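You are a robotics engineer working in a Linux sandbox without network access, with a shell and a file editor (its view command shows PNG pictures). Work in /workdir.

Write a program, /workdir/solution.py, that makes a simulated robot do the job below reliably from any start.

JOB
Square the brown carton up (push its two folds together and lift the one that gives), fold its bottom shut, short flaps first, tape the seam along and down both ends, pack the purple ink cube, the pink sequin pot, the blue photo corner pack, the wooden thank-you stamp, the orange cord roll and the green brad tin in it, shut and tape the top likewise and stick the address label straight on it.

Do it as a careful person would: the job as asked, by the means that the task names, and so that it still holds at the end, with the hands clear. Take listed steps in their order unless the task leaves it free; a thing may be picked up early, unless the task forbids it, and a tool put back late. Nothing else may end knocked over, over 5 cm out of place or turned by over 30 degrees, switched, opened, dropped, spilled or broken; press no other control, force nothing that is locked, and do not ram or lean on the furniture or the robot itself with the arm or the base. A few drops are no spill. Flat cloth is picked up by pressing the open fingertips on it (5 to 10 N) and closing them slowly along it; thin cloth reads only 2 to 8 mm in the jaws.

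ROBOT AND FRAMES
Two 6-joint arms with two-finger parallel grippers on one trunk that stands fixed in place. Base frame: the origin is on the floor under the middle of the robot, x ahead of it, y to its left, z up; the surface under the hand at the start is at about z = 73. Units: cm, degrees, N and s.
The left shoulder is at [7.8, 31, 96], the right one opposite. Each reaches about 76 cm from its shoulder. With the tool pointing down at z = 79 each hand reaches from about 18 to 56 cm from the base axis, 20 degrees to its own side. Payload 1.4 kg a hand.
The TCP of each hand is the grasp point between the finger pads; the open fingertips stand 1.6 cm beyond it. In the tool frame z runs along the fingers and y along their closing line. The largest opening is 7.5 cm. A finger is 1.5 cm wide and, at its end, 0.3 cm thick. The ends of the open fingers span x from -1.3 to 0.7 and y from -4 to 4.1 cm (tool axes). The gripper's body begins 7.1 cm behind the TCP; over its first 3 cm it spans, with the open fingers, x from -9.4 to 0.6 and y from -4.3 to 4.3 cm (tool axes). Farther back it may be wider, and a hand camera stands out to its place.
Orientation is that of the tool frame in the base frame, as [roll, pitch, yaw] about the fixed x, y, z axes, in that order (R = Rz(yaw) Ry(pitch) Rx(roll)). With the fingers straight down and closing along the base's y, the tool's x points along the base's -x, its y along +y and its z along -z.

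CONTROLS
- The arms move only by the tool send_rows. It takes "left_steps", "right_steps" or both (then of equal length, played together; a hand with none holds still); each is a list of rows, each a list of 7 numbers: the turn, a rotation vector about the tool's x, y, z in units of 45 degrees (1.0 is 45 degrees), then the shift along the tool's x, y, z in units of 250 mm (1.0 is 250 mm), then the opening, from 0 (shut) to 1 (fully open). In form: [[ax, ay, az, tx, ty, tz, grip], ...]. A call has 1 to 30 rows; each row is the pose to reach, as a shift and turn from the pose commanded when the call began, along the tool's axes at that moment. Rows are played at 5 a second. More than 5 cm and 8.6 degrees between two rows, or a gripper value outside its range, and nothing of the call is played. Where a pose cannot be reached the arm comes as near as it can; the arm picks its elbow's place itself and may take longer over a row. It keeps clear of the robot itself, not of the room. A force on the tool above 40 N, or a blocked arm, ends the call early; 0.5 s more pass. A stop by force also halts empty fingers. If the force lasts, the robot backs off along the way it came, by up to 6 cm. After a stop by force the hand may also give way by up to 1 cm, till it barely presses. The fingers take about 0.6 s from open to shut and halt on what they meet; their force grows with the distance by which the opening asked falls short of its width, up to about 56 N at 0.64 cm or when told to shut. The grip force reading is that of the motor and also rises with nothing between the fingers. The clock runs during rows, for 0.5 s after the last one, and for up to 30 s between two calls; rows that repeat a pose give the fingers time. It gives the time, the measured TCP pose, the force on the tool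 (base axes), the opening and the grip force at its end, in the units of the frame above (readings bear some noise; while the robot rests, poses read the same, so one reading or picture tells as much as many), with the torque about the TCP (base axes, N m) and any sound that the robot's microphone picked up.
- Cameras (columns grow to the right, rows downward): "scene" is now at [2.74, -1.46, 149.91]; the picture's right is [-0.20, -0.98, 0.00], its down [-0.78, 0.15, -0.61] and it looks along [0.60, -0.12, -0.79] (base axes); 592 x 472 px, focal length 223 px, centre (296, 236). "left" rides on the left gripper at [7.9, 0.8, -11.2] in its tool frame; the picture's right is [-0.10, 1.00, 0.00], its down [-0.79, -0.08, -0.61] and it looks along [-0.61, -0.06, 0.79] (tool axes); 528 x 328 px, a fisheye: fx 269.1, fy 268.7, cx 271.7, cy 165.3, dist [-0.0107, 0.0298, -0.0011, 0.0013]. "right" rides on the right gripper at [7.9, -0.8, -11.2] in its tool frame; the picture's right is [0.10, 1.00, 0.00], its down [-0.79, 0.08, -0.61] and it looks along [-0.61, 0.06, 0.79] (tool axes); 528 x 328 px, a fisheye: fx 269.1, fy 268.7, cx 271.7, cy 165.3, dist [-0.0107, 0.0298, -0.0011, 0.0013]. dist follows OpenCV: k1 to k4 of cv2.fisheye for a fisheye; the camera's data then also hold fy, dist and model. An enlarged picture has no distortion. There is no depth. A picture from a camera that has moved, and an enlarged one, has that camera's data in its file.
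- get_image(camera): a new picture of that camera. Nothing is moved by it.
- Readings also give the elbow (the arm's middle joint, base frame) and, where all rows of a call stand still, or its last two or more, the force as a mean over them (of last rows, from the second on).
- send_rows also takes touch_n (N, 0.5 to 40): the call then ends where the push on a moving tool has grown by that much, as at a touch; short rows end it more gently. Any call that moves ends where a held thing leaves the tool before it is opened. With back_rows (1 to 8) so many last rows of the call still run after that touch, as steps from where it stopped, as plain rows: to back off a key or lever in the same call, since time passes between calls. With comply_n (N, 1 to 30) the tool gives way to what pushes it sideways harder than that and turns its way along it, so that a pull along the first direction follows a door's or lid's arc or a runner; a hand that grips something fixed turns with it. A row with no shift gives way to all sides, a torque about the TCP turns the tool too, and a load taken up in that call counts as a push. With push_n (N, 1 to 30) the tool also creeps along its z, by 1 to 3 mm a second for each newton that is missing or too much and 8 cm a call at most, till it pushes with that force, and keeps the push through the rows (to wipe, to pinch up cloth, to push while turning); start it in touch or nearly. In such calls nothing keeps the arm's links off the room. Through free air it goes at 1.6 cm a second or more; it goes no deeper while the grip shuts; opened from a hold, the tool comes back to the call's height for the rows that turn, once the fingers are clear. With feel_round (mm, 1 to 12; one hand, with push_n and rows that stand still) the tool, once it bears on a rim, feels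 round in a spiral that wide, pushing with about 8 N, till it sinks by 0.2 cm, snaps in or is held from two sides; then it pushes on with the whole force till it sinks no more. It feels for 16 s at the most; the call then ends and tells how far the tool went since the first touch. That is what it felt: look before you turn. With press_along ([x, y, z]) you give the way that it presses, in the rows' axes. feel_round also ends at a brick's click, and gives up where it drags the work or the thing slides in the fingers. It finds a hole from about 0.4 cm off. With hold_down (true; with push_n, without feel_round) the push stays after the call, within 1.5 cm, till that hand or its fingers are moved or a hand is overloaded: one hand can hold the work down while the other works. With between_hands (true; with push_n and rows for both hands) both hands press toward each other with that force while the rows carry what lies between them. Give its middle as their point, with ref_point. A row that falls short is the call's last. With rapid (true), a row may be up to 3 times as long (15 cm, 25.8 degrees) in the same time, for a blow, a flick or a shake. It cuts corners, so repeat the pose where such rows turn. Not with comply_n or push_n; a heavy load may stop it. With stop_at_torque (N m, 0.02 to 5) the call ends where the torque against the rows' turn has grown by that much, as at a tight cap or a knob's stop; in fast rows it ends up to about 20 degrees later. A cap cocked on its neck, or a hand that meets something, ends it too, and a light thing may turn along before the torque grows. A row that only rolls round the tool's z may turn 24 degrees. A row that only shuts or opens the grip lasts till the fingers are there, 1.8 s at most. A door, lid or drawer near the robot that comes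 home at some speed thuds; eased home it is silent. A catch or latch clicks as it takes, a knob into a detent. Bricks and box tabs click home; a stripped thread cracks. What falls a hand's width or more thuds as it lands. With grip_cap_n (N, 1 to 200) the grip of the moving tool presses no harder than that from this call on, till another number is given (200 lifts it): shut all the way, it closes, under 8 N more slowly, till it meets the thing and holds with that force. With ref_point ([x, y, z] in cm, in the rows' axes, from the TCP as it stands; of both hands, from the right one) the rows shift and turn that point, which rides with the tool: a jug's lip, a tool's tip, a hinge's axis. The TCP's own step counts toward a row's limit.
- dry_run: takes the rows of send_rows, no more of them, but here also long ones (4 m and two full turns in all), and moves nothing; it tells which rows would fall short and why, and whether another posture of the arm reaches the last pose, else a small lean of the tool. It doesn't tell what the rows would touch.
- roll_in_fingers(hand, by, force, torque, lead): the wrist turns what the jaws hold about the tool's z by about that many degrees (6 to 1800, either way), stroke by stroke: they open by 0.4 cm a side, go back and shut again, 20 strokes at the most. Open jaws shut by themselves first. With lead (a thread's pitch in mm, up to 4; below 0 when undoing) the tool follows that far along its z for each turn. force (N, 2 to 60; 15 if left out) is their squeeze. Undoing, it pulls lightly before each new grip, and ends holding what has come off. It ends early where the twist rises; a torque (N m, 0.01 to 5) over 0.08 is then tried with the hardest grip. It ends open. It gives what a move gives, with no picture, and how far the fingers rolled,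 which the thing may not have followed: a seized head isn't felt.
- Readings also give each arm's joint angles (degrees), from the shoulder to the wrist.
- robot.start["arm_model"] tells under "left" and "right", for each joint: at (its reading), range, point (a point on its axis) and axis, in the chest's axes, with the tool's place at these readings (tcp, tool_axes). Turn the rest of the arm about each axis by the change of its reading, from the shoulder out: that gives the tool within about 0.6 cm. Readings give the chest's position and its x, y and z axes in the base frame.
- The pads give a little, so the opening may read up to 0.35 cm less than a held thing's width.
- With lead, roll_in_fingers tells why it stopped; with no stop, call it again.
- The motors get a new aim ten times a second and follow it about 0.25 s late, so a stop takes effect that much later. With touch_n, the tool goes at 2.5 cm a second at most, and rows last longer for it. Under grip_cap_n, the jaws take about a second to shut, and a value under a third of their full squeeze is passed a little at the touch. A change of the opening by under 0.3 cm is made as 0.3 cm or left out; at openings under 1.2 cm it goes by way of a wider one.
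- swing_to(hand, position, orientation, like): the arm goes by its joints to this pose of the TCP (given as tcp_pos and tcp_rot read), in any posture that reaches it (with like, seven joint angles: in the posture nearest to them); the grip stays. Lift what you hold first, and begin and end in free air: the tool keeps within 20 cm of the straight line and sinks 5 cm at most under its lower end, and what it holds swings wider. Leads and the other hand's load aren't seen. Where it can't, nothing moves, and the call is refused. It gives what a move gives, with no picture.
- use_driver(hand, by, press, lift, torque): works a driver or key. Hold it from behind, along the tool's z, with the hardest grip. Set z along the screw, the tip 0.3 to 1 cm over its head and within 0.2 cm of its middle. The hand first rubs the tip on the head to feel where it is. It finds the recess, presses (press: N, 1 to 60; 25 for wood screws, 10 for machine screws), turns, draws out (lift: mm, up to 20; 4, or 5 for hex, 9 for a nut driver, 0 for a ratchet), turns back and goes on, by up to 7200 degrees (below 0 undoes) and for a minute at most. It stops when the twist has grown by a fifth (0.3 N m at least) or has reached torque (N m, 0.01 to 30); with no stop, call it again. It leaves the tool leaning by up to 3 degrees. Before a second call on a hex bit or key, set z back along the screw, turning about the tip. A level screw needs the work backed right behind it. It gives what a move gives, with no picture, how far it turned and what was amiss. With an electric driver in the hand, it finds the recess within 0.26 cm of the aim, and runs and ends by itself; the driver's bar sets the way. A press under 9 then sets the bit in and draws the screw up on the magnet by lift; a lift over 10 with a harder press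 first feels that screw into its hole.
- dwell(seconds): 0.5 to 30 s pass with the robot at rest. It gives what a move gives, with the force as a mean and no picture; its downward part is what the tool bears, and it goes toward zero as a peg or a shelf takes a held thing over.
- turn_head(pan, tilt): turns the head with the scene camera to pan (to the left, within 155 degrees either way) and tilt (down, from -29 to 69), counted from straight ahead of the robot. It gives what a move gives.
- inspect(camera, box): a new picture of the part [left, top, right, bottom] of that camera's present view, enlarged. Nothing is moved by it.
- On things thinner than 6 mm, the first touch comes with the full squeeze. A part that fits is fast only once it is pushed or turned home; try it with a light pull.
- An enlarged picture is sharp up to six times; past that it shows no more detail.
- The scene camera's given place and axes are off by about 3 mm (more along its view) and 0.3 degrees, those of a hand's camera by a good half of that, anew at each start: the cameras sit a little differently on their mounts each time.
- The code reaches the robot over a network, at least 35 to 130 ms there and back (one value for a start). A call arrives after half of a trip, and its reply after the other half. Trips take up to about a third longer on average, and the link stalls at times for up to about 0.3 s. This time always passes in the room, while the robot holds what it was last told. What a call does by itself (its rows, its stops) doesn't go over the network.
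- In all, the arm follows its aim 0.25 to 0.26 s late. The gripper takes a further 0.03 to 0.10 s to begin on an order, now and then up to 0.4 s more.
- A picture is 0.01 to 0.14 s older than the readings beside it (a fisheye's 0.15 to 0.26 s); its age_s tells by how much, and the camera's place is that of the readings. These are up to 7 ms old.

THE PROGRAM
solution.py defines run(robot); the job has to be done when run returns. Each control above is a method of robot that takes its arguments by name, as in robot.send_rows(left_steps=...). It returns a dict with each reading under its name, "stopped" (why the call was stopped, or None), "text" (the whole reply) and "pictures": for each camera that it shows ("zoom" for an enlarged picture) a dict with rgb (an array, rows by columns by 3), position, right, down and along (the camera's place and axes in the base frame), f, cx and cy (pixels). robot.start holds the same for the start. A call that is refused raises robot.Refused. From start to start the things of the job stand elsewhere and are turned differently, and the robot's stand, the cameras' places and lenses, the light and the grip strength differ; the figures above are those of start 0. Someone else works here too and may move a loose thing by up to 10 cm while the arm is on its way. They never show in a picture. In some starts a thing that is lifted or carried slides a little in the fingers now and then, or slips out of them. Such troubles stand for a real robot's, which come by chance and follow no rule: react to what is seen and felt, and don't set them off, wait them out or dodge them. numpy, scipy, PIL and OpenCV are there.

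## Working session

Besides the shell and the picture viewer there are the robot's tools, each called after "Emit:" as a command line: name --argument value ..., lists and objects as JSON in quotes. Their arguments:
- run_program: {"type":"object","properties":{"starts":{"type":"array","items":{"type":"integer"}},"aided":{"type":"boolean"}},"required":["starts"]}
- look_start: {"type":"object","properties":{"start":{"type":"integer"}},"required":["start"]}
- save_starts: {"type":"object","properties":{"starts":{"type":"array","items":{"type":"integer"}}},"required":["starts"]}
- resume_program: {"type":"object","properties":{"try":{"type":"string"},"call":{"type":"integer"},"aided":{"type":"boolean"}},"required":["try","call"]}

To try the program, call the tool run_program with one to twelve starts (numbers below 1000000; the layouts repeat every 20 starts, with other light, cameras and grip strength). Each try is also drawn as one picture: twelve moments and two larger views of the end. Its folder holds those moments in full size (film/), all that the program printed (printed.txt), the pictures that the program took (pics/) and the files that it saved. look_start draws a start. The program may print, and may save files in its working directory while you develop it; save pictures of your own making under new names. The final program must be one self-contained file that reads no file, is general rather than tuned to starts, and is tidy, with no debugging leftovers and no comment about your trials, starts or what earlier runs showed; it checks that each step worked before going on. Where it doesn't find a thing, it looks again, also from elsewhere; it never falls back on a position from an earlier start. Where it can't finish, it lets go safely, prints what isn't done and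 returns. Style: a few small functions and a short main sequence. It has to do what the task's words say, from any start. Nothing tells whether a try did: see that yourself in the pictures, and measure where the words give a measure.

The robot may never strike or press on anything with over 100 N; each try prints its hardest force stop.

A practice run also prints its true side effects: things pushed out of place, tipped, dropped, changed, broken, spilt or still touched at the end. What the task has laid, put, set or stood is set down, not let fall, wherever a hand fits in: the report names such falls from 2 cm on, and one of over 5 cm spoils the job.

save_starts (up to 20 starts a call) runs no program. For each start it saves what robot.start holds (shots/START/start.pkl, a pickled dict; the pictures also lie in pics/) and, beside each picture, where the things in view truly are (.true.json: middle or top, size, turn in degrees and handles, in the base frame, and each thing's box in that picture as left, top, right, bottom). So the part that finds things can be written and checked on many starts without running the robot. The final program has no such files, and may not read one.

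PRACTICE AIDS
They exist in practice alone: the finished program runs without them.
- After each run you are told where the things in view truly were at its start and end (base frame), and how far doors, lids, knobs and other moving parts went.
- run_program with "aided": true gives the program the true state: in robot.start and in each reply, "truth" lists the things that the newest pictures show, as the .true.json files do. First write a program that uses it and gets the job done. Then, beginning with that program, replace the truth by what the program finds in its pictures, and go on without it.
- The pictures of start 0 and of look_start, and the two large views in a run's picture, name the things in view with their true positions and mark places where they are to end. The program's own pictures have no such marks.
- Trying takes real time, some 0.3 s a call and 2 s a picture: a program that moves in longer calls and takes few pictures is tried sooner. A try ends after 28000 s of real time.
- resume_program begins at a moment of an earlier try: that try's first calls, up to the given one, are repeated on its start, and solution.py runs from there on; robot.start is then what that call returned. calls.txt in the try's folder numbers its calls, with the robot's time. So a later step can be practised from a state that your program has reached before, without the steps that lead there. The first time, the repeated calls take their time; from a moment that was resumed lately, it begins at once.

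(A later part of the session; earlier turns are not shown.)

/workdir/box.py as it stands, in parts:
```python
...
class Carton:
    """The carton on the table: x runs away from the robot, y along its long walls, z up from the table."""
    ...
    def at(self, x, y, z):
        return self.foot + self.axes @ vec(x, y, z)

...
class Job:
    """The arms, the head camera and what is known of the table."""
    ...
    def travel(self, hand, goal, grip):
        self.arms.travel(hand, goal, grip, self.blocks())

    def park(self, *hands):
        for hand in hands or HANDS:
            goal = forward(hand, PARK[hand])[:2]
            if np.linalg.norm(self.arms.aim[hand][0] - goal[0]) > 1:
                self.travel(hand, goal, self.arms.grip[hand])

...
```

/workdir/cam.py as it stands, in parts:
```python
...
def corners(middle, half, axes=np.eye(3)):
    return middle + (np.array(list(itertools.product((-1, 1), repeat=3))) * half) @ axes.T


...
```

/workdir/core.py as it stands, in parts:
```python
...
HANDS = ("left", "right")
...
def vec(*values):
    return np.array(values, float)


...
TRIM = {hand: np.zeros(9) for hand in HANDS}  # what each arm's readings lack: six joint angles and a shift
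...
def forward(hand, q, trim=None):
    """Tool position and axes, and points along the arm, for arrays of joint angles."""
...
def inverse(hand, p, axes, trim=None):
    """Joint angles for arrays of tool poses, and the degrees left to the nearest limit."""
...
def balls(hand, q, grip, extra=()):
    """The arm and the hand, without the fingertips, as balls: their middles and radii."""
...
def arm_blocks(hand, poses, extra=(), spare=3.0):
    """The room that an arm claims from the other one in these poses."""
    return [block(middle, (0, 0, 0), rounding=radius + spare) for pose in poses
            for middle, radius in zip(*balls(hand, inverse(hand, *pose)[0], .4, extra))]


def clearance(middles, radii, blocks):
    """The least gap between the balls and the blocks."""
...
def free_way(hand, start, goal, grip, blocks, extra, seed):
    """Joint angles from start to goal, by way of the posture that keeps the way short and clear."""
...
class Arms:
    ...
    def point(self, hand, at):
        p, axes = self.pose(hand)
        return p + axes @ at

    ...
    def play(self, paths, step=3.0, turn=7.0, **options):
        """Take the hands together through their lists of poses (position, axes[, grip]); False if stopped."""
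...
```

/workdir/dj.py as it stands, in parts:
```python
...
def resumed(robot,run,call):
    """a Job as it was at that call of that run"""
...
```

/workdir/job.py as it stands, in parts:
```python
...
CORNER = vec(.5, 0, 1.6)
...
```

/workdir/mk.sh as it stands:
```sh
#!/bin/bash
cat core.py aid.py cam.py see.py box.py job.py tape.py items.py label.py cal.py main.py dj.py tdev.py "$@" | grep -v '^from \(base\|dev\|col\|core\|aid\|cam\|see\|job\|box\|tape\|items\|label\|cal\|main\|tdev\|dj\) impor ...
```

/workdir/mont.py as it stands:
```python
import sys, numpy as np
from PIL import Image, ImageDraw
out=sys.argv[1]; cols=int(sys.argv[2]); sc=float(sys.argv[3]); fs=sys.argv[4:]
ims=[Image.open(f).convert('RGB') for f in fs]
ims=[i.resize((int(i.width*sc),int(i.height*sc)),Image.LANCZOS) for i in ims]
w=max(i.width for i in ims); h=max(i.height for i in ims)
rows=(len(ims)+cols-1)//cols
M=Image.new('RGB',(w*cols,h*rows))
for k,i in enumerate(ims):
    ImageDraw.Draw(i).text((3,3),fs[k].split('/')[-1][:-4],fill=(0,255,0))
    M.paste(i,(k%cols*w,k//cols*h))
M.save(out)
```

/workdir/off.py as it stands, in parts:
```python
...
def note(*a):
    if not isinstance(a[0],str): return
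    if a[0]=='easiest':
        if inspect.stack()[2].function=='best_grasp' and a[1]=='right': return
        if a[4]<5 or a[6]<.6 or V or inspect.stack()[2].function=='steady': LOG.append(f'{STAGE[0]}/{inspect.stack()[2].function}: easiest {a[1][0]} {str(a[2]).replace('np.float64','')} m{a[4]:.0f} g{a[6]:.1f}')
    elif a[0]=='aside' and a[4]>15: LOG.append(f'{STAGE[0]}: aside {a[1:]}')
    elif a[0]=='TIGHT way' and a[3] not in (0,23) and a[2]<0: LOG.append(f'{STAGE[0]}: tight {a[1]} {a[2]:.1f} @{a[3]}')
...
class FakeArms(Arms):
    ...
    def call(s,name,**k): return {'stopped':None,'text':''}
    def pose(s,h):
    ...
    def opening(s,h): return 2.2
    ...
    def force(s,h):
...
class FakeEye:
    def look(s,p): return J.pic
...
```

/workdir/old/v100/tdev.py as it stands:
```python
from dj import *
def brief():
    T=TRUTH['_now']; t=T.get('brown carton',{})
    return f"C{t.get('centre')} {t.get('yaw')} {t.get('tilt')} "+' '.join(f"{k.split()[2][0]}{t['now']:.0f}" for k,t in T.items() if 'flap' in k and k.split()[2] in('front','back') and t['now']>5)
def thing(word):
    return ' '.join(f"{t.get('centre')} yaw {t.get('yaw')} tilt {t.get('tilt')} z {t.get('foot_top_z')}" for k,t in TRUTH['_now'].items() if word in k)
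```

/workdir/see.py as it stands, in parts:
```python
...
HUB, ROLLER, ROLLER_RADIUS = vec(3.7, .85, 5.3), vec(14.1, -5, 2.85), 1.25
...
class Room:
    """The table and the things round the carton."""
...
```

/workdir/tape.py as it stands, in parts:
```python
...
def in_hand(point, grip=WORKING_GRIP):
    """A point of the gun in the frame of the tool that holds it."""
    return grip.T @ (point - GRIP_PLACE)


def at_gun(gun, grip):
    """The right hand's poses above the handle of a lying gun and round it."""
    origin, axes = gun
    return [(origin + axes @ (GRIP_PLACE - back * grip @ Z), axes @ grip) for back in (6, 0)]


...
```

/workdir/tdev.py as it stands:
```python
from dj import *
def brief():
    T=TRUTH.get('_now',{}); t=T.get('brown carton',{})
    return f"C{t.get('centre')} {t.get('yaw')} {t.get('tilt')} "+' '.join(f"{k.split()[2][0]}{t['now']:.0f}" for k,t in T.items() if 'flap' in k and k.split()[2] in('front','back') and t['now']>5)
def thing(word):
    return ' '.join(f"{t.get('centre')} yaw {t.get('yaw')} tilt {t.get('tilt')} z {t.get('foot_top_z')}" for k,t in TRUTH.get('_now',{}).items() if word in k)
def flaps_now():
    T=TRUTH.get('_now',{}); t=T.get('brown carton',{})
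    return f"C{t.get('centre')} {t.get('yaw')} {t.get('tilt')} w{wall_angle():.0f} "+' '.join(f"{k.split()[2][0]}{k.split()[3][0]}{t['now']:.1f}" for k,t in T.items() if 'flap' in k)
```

```bash
cd /workdir && for d in runs/103_start1 runs/105_* runs/107_*; do echo $d; grep -h "easiest left ([0-9.]*, -[0-9]*, [0-9]*, \|carton (., 360)" $d/log.txt | grep -v "easiest left (\(2.6\|1.6\)" | cut -c1-150 | head -9; done; nproc
```

```text
runs/103_start1
[297] easiest left (6, -110, 20, -120) margin 18.0 gap 0.9
[694] easiest left (6, -110, 20, -120) margin 19.0 gap 0.7
[739] carton (4, 360) [ 42.6 -18.3] 38.3 skew 3.1 fit [74. 73.] moved [0.  0.  0.4] err [-0.4 -0.5  0.3]
[741] carton (4, 360) [ 42.6 -18.3] 38.1 skew 2.7 fit [74.] moved [-0.   0.  -0.3] err [-0.4 -0.5  0.1]
[769] carton (4, 360) [ 42.4 -18.2] 38.0 skew 2.1 fit [74.] moved [-0.1  0.1 -0.1] err [-0.4 -0.4  0. ]
runs/105_start20
runs/105_start22
[299] easiest left (8.5, -110, 36, -180) margin 16.0 gap 1.2
[342] carton (2, 360) [ 49.7 -18.9] 44.6 skew -2.6 fit [74.] moved [2.  0.1 8.5] err [ 0.3 -0.7  0.6]
[347] carton (2, 360) [ 49.7 -18.9] 44.6 skew -2.7 fit [59. 74. 70.] moved [-0.  0. -0.] err [ 0.3 -0.7  0.6]
[351] carton (2, 360) [ 49.7 -18.9] 44.7 skew -2.9 fit [59. 73. 70.] moved [-0.  -0.   0.1] err [ 0.3 -0.7  0.7]
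[355] carton (2, 360) [ 49.7 -18.9] 44.6 skew -2.9 fit [62. 73. 70.] moved [ 0.  0. -0.] err [ 0.3 -0.7  0.6]
[359] carton (2, 360) [ 49.7 -18.9] 44.6 skew -3.0 fit [61. 73. 70.] moved [-0.   0.  -0.1] err [ 0.3 -0.7  0.6]
[363] carton (2, 360) [ 49.7 -18.9] 44.7 skew -3.0 fit [56. 74. 70.] moved [0.  0.  0.2] err [ 0.3 -0.7  0.7]
runs/105_start25
[298] easiest left (8.5, -120, 36, -150) margin 12.0 gap 1.9
[344] carton (2, 360) [ 42.5 -19.3] 38.7 skew -2.6 fit [74.] moved [ 0.3 -0.1  2.2] err [0.7 0.3 0.7]
[670] easiest left (8.5, -120, 36, -150) margin 15.0 gap 1.8
[715] carton (4, 360) [ 42.5 -20.2] 36.9 skew 1.4 fit [70.] moved [-0.1  0.1  0. ] err [ 0.6  0.4 -0.1]
[722] carton (4, 360) [ 42.5 -20.3] 37.0 skew 2.4 fit [63.] moved [ 0.1 -0.1  0.1] err [ 0.6  0.3 -0. ]
[768] easiest left (8.5, -120, 36, -150) margin 17.0 gap 1.8
[812] carton (4, 360) [ 42.5 -20.4] 37.1 skew 2.1 fit [74.] moved [ 0.  -0.2  0.3] err [0.5 0.3 0.1]
[814] carton (4, 360) [ 42.5 -20.3] 37.1 skew 2.3 fit [74.] moved [-0.   0.  -0.1] err [0.5 0.4 0.1]
[843] carton (4, 360) [ 42.3 -19.5] 36.2 skew 1.6 fit [77.] moved [-0.2  0.8 -0.9] err [0.6 0.4 0.2]
runs/105_start36
[289] easiest left (8.5, -110, 36, -150) margin 35.0 gap 1.5
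[334] carton (2, 360) [ 42.6 -19.4] 37.8 skew -2.8 fit [75.] moved [ 0.6 -0.   1.3] err [ 0.4 -1.4 -0.2]
[708] easiest left (8.5, -90, 36, -60) margin 45.0 gap 1.7
[749] carton (4, 360) [ 42.7 -20. ] 36.7 skew 3.1 fit [77.] moved [0.  0.  0.1] err [ 0.2 -1.4 -0.3]
[751] carton (4, 360) [ 42.7 -20.1] 36.8 skew 3.3 fit [77.] moved [ 0. -0.  0.] err [ 0.2 -1.5 -0.2]
[780] carton (4, 360) [ 42.6 -19.8] 36.4 skew 2.8 fit [78.] moved [-0.1  0.3 -0.4] err [ 0.3 -1.5  0.4]
runs/107_start23
[280] easiest left (8.5, -90, 36, -60) margin 45.0 gap 1.7
[325] carton (2, 360) [ 42.7 -13.2] 43.5 skew -2.2 fit [54.] moved [0.6 6.6 6.9] err [ 1.1 -1.  -0.5]
[622] easiest left (8.5, -90, 36, -60) margin 45.0 gap 1.7
[664] carton (4, 360) [ 41.8 -14.1] 37.7 skew 3.5 fit [77.] moved [-0.4  6.5  1.5] err [ 0.5 -0.4 -0.3]
[666] carton (4, 360) [ 41.8 -14.1] 37.4 skew 3.2 fit [76.] moved [ 0.   0.  -0.3] err [ 0.5 -0.4 -0.6]
[691] carton (4, 360) [ 42.1 -14.2] 36.2 skew 3.2 fit [77.] moved [ 0.2 -0.1 -1.2] err [ 0.6 -0.4 -0.8]
runs/107_start37
[283] easiest left (8.5, -120, 36, -150) margin 15.0 gap 2.0
[327] carton (2, 360) [ 43.  -18.7] 40.2 skew -2.5 fit [79.] moved [0.9 0.1 3.9] err [ 0.3 -0.2  0.2]
[628] easiest left (8.5, -90, 36, -60) margin 44.0 gap 1.7
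[672] carton (4, 360) [ 42.4 -19.4] 37.1 skew 2.3 fit [77.] moved [-0.1 -0.   0.4] err [ 0.1 -0.4  1.1]
[674] carton (4, 360) [ 42.5 -19.5] 36.8 skew 2.2 fit [76.] moved [ 0.1 -0.1 -0.3] err [ 0.2 -0.5  0.8]
[701] carton (4, 360) [ 42.5 -19.3] 36.5 skew 1.8 fit [80.] moved [-0.   0.2 -0.3] err [ 0.2 -0.3  0.5]
runs/107_start40
[291] easiest left (8.5, -110, 36, -180) margin 16.0 gap 1.5
[332] carton (2, 360) [ 48.4 -19.3] 41.5 skew -3.2 fit [76.] moved [1.2 0.  4.9] err [ 0.6 -0.1  0.5]
[694] easiest left (8.5, -110, 36, -180) margin 18.0 gap 1.7
[737] carton (4, 360) [ 47.5 -20.2] 37.4 skew 3.7 fit [74.] moved [ 0.  -0.1  0.4] err [ 0.5 -0.1  0.4]
[744] carton (4, 360) [ 47.4 -20.2] 37.3 skew 2.7 fit [65.] moved [-0.1 -0.  -0.1] err [ 0.4 -0.1  0.3]
[777] carton (4, 360) [ 48.2 -21.1] 37.1 skew 3.2 fit [73.] moved [ 0.7 -0.9 -0.3] err [ 0.4 -0.1  0.1]
[799] carton (4, 360) [ 46.6 -22.2] 40.7 skew -0.3 fit [60.] moved [-1.6 -1.1  3.6] err [-1.2 -1.2  3.7]
[844] easiest left (8.5, -90, 36, -60) margin 41.0 gap 1.6
[889] carton (4, 360) [ 48.7 -18. ] 37.1 skew 3.0 fit [74.] moved [ 0.4  3.1 -0. ] err [ 0.4 -0.1  0.1]
runs/107_start42
[295] easiest left (8.5, -110, 28, -180) margin 16.0 gap 1.4
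[338] carton (2, 360) [ 48.9 -19.1] 41.4 skew -3.3 fit [75.] moved [ 0.7 -0.1  4.6] err [ 0.3 -0.4  1.4]
[693] easiest left (8.5, -110, 36, -180) margin 13.0 gap 1.7
[738] carton (4, 360) [ 48.4 -20.7] 36.5 skew 2.9 fit [76.] moved [-0.   0.   0.3] err [ 0.2 -0.6  0.5]
[740] carton (4, 360) [ 48.5 -20.7] 36.2 skew 2.6 fit [76.] moved [ 0.1 -0.1 -0.3] err [ 0.3 -0.6  0.2]
[770] carton (4, 360) [ 48.3 -20.4] 36.1 skew 2.9 fit [77.] moved [-0.2  0.3 -0.1] err [ 0.3 -0.5  1.1]
2
```

```bash
cd /workdir && cat > w1.py <<'E'
import pickle,sys
from tdev import *
import core
d='runs/107_start23'; A=pickle.load(open(d+'/aims.pkl','rb'))
def job_at(call):
    aim,grip,blob,trim=A[call]; TRIM.update(trim); job=Job.__new__(Job)
    c,room,load,rest=pickle.loads(blob); job.__dict__.update(rest)
    job.room=Room.__new__(Room); job.room.__dict__=room; job.carton=Carton(*c)
    return job,aim,grip,load
for k,hand,goal in ((316,'right',318),(323,'left',324),(655,'right',657),(662,'left',663)):
    job,aim,grip,load=job_at(k); other,=set(HANDS)-{hand}
    blocks=job.blocks()+arm_blocks(other,[aim[other][:2]],load[other])
    ends=inverse(hand,*aim[hand][:2])[0],inverse(hand,*A[goal][0][hand][:2])[0]
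    way=free_way(hand,*ends,grip[hand],blocks,load[hand],0)
    p,axes,_=forward(hand,way); c=job.carton
    extra=list(load[hand])+[(-.3,0,.6,1.2)]
    gap=clearance(*balls(hand,way,grip[hand],extra),c.blocks())
    print(k,hand)
    for i in range(0,len(way),1 if hand=='left' else 2): print('  ',p[i].round(1),((p[i]-c.at(0,0,c.top))@c.axes).round(1),gap[i].round(1), ((p[i]+axes[i]@in_hand(ROLLER)-c.at(0,0,c.top))@c.axes).round(1) if hand=='right' else '')
E
python3 w1.py; rm -f log.txt
```

```text
316 right
   [ 29.9  -2.9 113.6] [ 0.3 20.9 22.7] 3.8 [-0.4 11.1  5.8]
   [ 32.8  -9.2 115.6] [-1.2 14.2 24.7] 6.2 [-3.9  4.   8.2]
   [ 34.1 -15.8 117.6] [-4.   8.  26.7] 8.6 [-9.  -2.  10.6]
   [ 34.  -22.4 119.4] [-8.   2.8 28.5] 12.7 [-15.2  -6.6  12.9]
   [ 32.5 -28.7 121.2] [-13.1  -1.4  30.3] 18.7 [-22.4  -9.7  15.2]
   [ 29.6 -34.4 122.8] [-18.8  -4.2  31.9] 25.7 [-30.  -10.9  17.3]
   [ 31.4 -37.1 122.1] [-18.9  -7.4  31.2] 24.4 [-29.8 -11.3  15.5]
   [ 38.5 -39.6 117.2] [-14.7 -13.7  26.3] 14.1 [-22.1 -12.3   8.2]
   [ 43.7 -44.8 110.3] [-13.7 -21.   19.4] 5.3 [-14.9 -13.8   1.2]
   [ 45.9 -51.9 102.5] [-16.1 -28.   11.6] 4.0 [ -8.7 -17.8  -3.4]
   [ 44.9 -60.   94.7] [-21.7 -33.8   3.8] 12.2 [ -6.  -26.5  -5.2]
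   [ 40.5 -68.   87.3] [-30.1 -37.7  -3.6] 20.9 [-10.7 -39.3  -6. ]
323 left
   [41.9 -1.4 96.6] [10.8 14.9  5.7] 5.6 
   [41.7  1.6 97.5] [12.4 17.5  6.6] 8.3 
   [41.2  4.6 98.4] [13.8 20.2  7.5] 11.2 
   [40.3  7.6 99.1] [14.9 23.1  8.2] 14.1 
   [39.2 10.5 99.7] [15.7 26.1  8.8] 17.1 
   [ 37.8  13.3 100.2] [16.2 29.2  9.3] 20.0 
   [ 36.1  16.  100.6] [16.5 32.4  9.7] 22.9 
   [ 34.2  18.5 100.8] [16.5 35.6  9.9] 25.8 
   [ 32.1  20.9 101. ] [16.2 38.7 10.1] 28.6 
   [ 29.8  23.1 101. ] [15.7 41.9 10.1] 31.4 
   [ 27.3  25.1 100.9] [14.9 44.9 10. ] 34.1 
   [ 24.7  26.9 100.7] [13.9 47.9  9.8] 36.7 
   [ 24.4  27.4 100.8] [14.  48.5  9.9] 37.3 
   [ 24.1  27.9 100.9] [14.  49.1 10. ] 37.9 
   [ 23.8  28.4 101. ] [14.1 49.7 10.1] 38.5 
   [ 23.5  28.9 101.1] [14.1 50.3 10.2] 39.1 
   [ 23.1  29.4 101.2] [14.1 50.9 10.3] 39.6 
   [ 22.8  29.9 101.2] [14.1 51.4 10.3] 40.1 
   [ 22.4  30.3 101.3] [14.1 52.  10.4] 40.6 
   [ 22.   30.8 101.4] [14.  52.6 10.5] 41.1 
   [ 21.7  31.2 101.5] [14.  53.2 10.6] 41.6 
   [ 21.3  31.7 101.5] [13.9 53.8 10.6] 42.1 
   [ 20.9  32.1 101.6] [13.9 54.4 10.7] 42.5 
   [ 20.5  32.5 101.7] [13.8 54.9 10.8] 43.0 
655 right
   [ 30.1  -3.4 106.1] [ 0.4 21.  22.7] 3.7 [-0.3 11.2  5.7]
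   [ 33.1  -9.1 108.2] [-0.5 14.7 24.8] 6.3 [-3.3  4.5  8.3]
   [ 34.8 -15.1 110.3] [-2.7  8.8 26.9] 8.8 [-7.7 -1.3 10.8]
   [ 35.2 -21.4 112.4] [-6.1  3.5 29. ] 12.4 [-13.3  -5.9  13.4]
   [ 34.2 -27.4 114.4] [-10.5  -0.8  31. ] 17.7 [-19.8  -9.1  15.9]
   [ 31.9 -33.  116.4] [-15.7  -3.9  33. ] 24.1 [-26.9 -10.7  18.4]
   [ 33.8 -36.3 116.3] [-16.   -7.7  32.9] 23.3 [-26.9 -11.6  17.1]
   [ 40.2 -39.6 112.2] [-12.8 -14.1  28.8] 14.2 [-20.2 -12.8  10.7]
   [ 44.7 -45.2 106.3] [-12.6 -21.2  22.9] 5.9 [-13.8 -14.1   4.7]
   [ 46.3 -52.3  99.5] [-15.4 -27.9  16.1] 4.0 [ -8.1 -17.7   1.1]
   [ 45.  -60.1  92.9] [-21.2 -33.5   9.5] 11.8 [ -5.4 -26.1   0.5]
   [ 40.5 -68.   86.7] [-29.4 -37.2   3.3] 20.2 [-10.1 -38.7   0.9]
662 left
   [41.1 -3.1 89.1] [ 9.4 14.8  5.7] 5.1 
   [40.3 -1.3 90.2] [ 9.9 16.8  6.8] 7.1 
   [39.3  0.8 91.2] [10.3 19.   7.8] 9.3 
   [38.1  2.9 92.1] [10.6 21.4  8.7] 11.6 
   [36.8  5.1 92.8] [10.8 23.9  9.4] 14.1 
   [35.4  7.4 93.5] [11.  26.6 10.1] 16.7 
   [33.8  9.7 94. ] [11.1 29.4 10.6] 19.4 
   [32.1 12.1 94.5] [11.2 32.4 11.1] 22.1 
   [30.3 14.6 94.8] [11.2 35.4 11.4] 25.0 
   [28.5 17.  95. ] [11.2 38.4 11.6] 27.9 
   [26.6 19.4 95.2] [11.  41.5 11.8] 30.6 
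   [24.6 21.8 95.2] [10.9 44.6 11.8] 32.4 
   [24.7 22.9 95.8] [11.5 45.4 12.4] 33.6 
   [24.6 23.9 96.4] [12.1 46.3 13. ] 34.8 
   [24.5 24.9 97. ] [12.6 47.2 13.6] 36.1 
   [24.3 25.9 97.6] [13.1 48.1 14.2] 37.4 
   [24.1 26.9 98.1] [13.4 49.  14.7] 38.7 
   [23.7 27.8 98.7] [13.7 50.  15.3] 40.0 
   [23.3 28.7 99.2] [13.9 51.  15.8] 41.3 
   [22.9 29.6 99.7] [14.1 51.9 16.3] 42.6 
   [ 22.3  30.4 100.2] [14.1 52.9 16.8] 43.7 
   [ 21.8  31.2 100.7] [14.1 53.8 17.3] 44.7 
   [ 21.1  31.9 101.2] [14.  54.8 17.8] 45.8 
   [ 20.5  32.5 101.7] [13.8 55.7 18.3] 46.8 
```

```bash
cd /workdir && cat > t8.py <<'E'
from tdev import *
def run(robot):
    job=resumed(robot,'107',315); arms=job.arms; c=job.carton
    def log(tag): 
        note(tag,(arms.point('left',CORNER)-c.at(0,0,c.top))@c.axes,arms.force('left')@c.axes,arms.force('right')@c.axes,arms.opening('right'),flaps_now(),*extra(arms.reading))
    arms.call('dwell',seconds=.5); log('start')
    pic=job.eye.look(corners(c.at(4,9,c.top),(8,8,6)))
    p,axes=arms.pose('left'); by=c.axes@vec(3,3,4)
    arms.play({'left':[(p+Z,axes)]},1.5); log('up1')
    for t in (.33,.66,1):
        arms.play({'left':[(p+Z+(by-Z)*t,axes)]},1.5); log(t)
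        if t<.7: job.eye.look(corners(c.at(4,9,c.top),(8,8,6)))
    job.eye.look(corners(c.at(4,9,c.top),(12,12,8)))
    above,(p,axes)=at_gun(job.gun_stand,job.gun_grip)
    job.travel('right',(p+8*Z,axes),0); log('right gone')
    job.park('left'); log('parked')
E
./mk.sh t8.py
```

```text
(no output)
```

Emit:
resume_program --try "107_start23" --call 315 --aided true

```text
start 23: the program ran to its end; ended at 670 s after 12 calls; force stops 0; side effects: swap gun is still touched; picture: runs/108_start23/film.png
truly, at the start (base frame, cm): brown carton middle [40.4, -26.4, 73.2], turned -75.0 degrees; purple ink cube middle [43.9, 1.3, 74.6], turned 89.0 degrees; brown carton inside top [36.1, -27.6, 80.8], turned -75.0 degrees; pink sequin pot middle [43.5, 8.9, 74.8], turned 94.0 degrees; blue photo corner pack middle [43.0, 16.5, 74.7], turned 90.0 degrees; wooden thank-you stamp middle [36.3, 0.9, 74.7], turned 95.0 degrees; orange cord roll middle [35.9, 8.5, 74.9], turned 91.0 degrees; green brad tin middle [35.4, 16.0, 74.5], turned 96.0 degrees; address label middle [56.6, 9.0, 80.5], turned -103.0 degrees; supplies tray middle [39.7, 8.7, 73.5], turned 93.0 degrees; brown carton left bottom flap middle [31.3, -25.2, 73.8], turned to 0.0 degrees (shut 90.0, open 0.0); brown carton front bottom flap middle [31.8, -28.7, 73.2], turned to 0.0 degrees (shut 90.0, open 0.0); brown carton left wall middle [39.5, -23.0, 73.8], turned to 2.0 degrees (shut 90.0, open 0.0); brown carton left top flap middle [47.7, -20.8, 73.8], turned to 0.0 degrees (shut 90.0, open 0.0); brown carton front top flap middle [49.0, -24.1, 73.2], turned to 0.0 degrees (shut 90.0, open 0.0); brown carton back bottom flap middle [35.7, -43.2, 74.1], turned to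 0.0 degrees (shut 90.0, open 0.0)
truly, at the end (base frame, cm): brown carton middle [35.9, -16.8, 86.5], turned -47.0 degrees; purple ink cube middle [44.0, 1.5, 74.6], turned 89.0 degrees; brown carton inside top [41.5, -12.2, 91.6], turned -47.0 degrees; pink sequin pot middle [43.5, 8.9, 74.8], turned 94.0 degrees; blue photo corner pack middle [43.0, 16.5, 74.7], turned 90.0 degrees; wooden thank-you stamp middle [36.3, 0.9, 74.7], turned 95.0 degrees; orange cord roll middle [35.9, 8.5, 74.9], turned 91.0 degrees; green brad tin middle [35.4, 16.0, 74.5], turned 96.0 degrees; address label middle [56.6, 9.0, 80.5], turned -103.0 degrees; teal tape gun middle [39.9, -68.3, 82.7], turned 25.0 degrees; window handle middle [39.4, 47.9, 110.7], turned to 0.0 degrees (shut 0.0, open 90.0); brown carton left wall middle [34.1, -3.7, 88.1], turned to 87.5 degrees (shut 90.0, open 0.0); supplies tray middle [39.7, 8.7, 73.5], turned 93.0 degrees; brown carton left top flap middle [34.1, -2.7, 79.7], turned to 0.1 degrees (shut 90.0, open 0.0); brown carton left bottom flap middle [36.6, -7.2, 92.4], turned to 89.9 degrees (shut 90.0, open 0.0)
truly, parts that move: brown carton left bottom flap turns from 90 (shut) to 0 (open) degrees: 0 at the start, 0 to 146.9 on the way, 89.9 at the end; brown carton front bottom flap turns from 90 (shut) to 0 (open) degrees: 0 at the start, 0 to 90.4 on the way, 90.2 at the end; brown carton left wall turns from 90 (shut) to 0 (open) degrees: 2 at the start, 2 to 135 on the way, 87.5 at the end; brown carton left top flap turns from 90 (shut) to 0 (open) degrees: 0 at the start, 0 to 0.1 on the way, 0.1 at the end; brown carton front top flap turns from 90 (shut) to 0 (open) degrees: 0 at the start, 0 to 2.9 on the way, 0.5 at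 the end; brown carton back bottom flap turns from 90 (shut) to 0 (open) degrees: 0 at the start, -26 to 90.3 on the way, 90.2 at the end; window handle turns from 0 (shut) to 90 (open) degrees: 0 at the start, 0 to 0 on the way, 0 at the end; brown carton back wall turns from 90 (shut) to 0 (open) degrees: 178 at the start, 45 to 178 on the way, 92.5 at the end
```

```bash
cd /workdir; cat runs/108_start23/log.txt | cut -c1-220; ls runs/108_start23/pics; python3 mont.py /tmp/m.png 2 1 $(ls runs/108_start23/pics/*zoom*.png | tail -4)
```

```text
[316] start [ 4.9  9.  -0.5] [-0.4  0.2 19.5] [ 0.1 -0.5 -4.8] 2.2 C[36.3, -24.5, 85.6] -52.0 90 w88 lb90.1 bb90.3 fb90.3 lt-0.0
[318] up1 [4.9 9.  0.4] [ 0.6  1.2 -1.3] [ 0.8  0.3 -4.8] 2.2 C[36.1, -24.2, 85.7] -52.0 90 w88 lb90.1 bb90.3 fb90.3 lt-0.0
[319] 0.3 [6.  9.9 1.2] [ 0.4 -0.2 -0.4] [ 0.4 -0.1 -5. ] 2.2 C[36.2, -22.8, 86.1] -51.0 90 w88 lb90.0 bb90.3 fb90.3 lt-0.0
[321] 0.7 [ 7.  11.   2.1] [ 0.2 -0.8 -1.8] [-0.8  0.1 -4.9] 2.2 C[36.2, -21.1, 86.6] -51.0 90 w88 lb90.0 bb90.3 fb90.3 lt-0.0
[323] 1 [ 8. 12.  3.] [-0.1 -0.8 -1.3] [ 0.1  0.2 -5. ] 2.2 C[36.2, -19.4, 87.1] -51.0 90 w88 lb90.0 bb90.3 fb90.3 lt-0.0
[326] right gone [ 8.  12.   3.2] [ 0.1 -0.2 -0.8] [ 0.9  4.3 -4.2] 2.2 C[36.9, -19.5, 87.1] -49.0 89 w88 lb89.9 bb90.2 fb90.2 lt-0.0
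[327] parked [13.8 54.8  9.2] [-0.2  0.2  0.2] [-0.2  2.5 -4.5] 2.2 C[35.9, -16.8, 86.5] -47.0 85 w88 lt0.1 lb89.9
362_zoom.json
362_zoom.png
365_zoom.json
365_zoom.png
367_zoom.json
367_zoom.png
369_zoom.json
369_zoom.png
```

View /tmp/m.png

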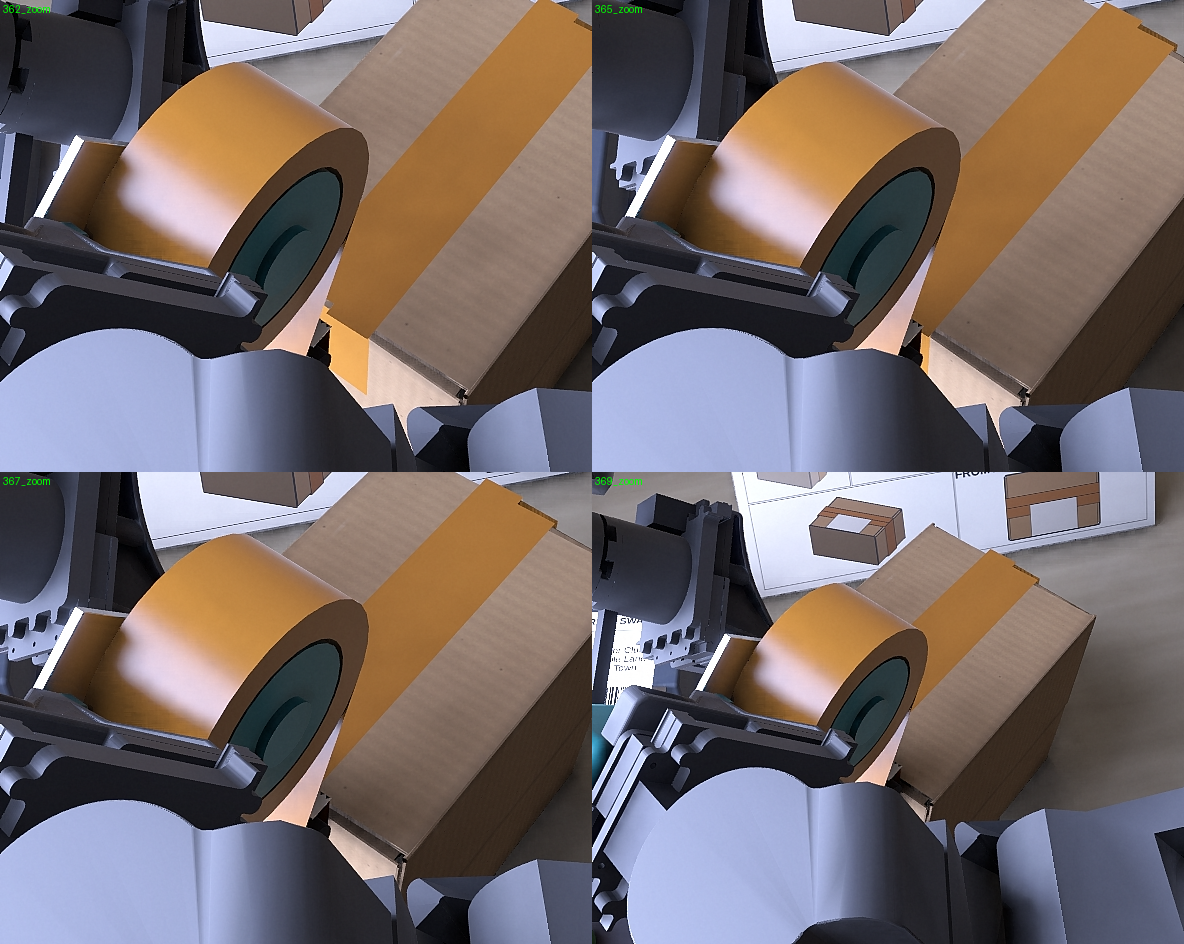

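```bash
cd /workdir && for d in runs/09[0-9]_* runs/10[0-7]_*; do [ -f $d/log.txt ] || continue; awk -v d=$d '/====/{st=$3} /held thing left|thud/{ if(st!="stand_up") print d, st, substr($0,1,90)}' $d/log.txt; done; echo; sed -n 527,536p runs/107_start40/log.txt | cut -c1-200; sed -n 851,870p runs/107_start40/log.txt | cut -c1-200
```

```text
runs/101_start1 move_gun [95] STOPPED stopped in row 4 (right hand): the held thing left the tool; the commanded po
runs/101_start1 tape [266] SOUND heard: thud
runs/101_start1 tape [266] STOPPED stopped in row 16 (right hand): the held thing left the tool; the commanded 
runs/101_start5 tape [301] SOUND heard: thud
runs/101_start5 tape [301] STOPPED stopped in row 13 (right hand): the held thing left the tool; the commanded 
runs/102_start1  [28] STOPPED stopped in row 5 (right hand): the held thing left the tool; the commanded po
runs/102_start5  [108] STOPPED stopped in row 22 (right hand): the held thing left the tool; the commanded 
runs/103_start0 tape [382] STOPPED stopped in row 1 (right hand): the held thing left the tool; the commanded p
runs/103_start5 gun [520] STOPPED stopped in row 3 (right hand): the held thing left the tool; the commanded p
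runs/105_start20 fold_short_flaps [206] STOPPED stopped in row 7 (right hand): the held thing left the tool; the commanded p
runs/105_start20 fold_short_flaps [208] STOPPED stopped in row 7 (right hand): the held thing left the tool; the commanded p
runs/107_start40 pack [518] STOPPED stopped in row 4 (left hand): the held thing left the tool; the commanded po
runs/107_start40 tape [768] STOPPED stopped in row 4 (right hand): the held thing left the tool; the commanded p
runs/107_start40 tape [1214] SOUND heard: thud
runs/107_start40 tape [1214] STOPPED stopped in row 28 (right hand): the held thing left the tool; the commanded

[759] ==== gun wall 2508 cpu 59
[765] gun 2.2 [-2.3  3.2  0.2] [44.5, -63.8, 75.9] yaw 24.0 tilt 0 z [73.0, 78.8] [ 44.7 -63.8  73. ] 24.5
[767] ==== tape wall 2541 cpu 59
[768] STOPPED stopped in row 4 (right hand): the held thing left the tool; the commanded pose is now the measured one
[772] SETBACK the tape gun was stopped or lost
[777]  C[53.9, -16.4, 78.2] yaw-53 tilt90 btf=90 w 87.5
[777] carton (4, 360) [ 48.2 -21.1] 37.1 skew 3.2 fit [73.] moved [ 0.7 -0.9 -0.3] err [ 0.4 -0.1  0.1]
[778] easiest right (0, (18, 0), -10) margin 22.0 gap 4.3
[783] gun 2.2 [-3.2  2.5  2.8] [43.5, -66.5, 76.1] yaw 31.0 tilt 6 z [72.6, 79.7] [ 43.8 -66.9  73. ] 30.0
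[792] ==== hold_and_tape wall 2617 cpu 61
[1207] ==== gun wall 3796 cpu 78
[1211] gun 2.2 [-1.3  2.8  0.4] [44.5, -63.6, 75.9] yaw 24.0 tilt 0 z [73.0, 78.8] [ 44.6 -63.6  73. ] 24.5
[1213] ==== tape wall 3815 cpu 78
[1214] SOUND heard: thud
[1214] STOPPED stopped in row 28 (right hand): the held thing left the tool; the commanded pose is now the measured one
[1217] SETBACK the tape gun was stopped or lost
[1222]  C[54.6, -12.8, 78.2] yaw-53 tilt90 w 90.0
[1222] carton (4, 360) [ 49.  -17.5] 36.9 skew 3.1 fit [74.] moved [ 0.2 -0.  -0.1] err [ 0.5 -0.1 -0.1]
```

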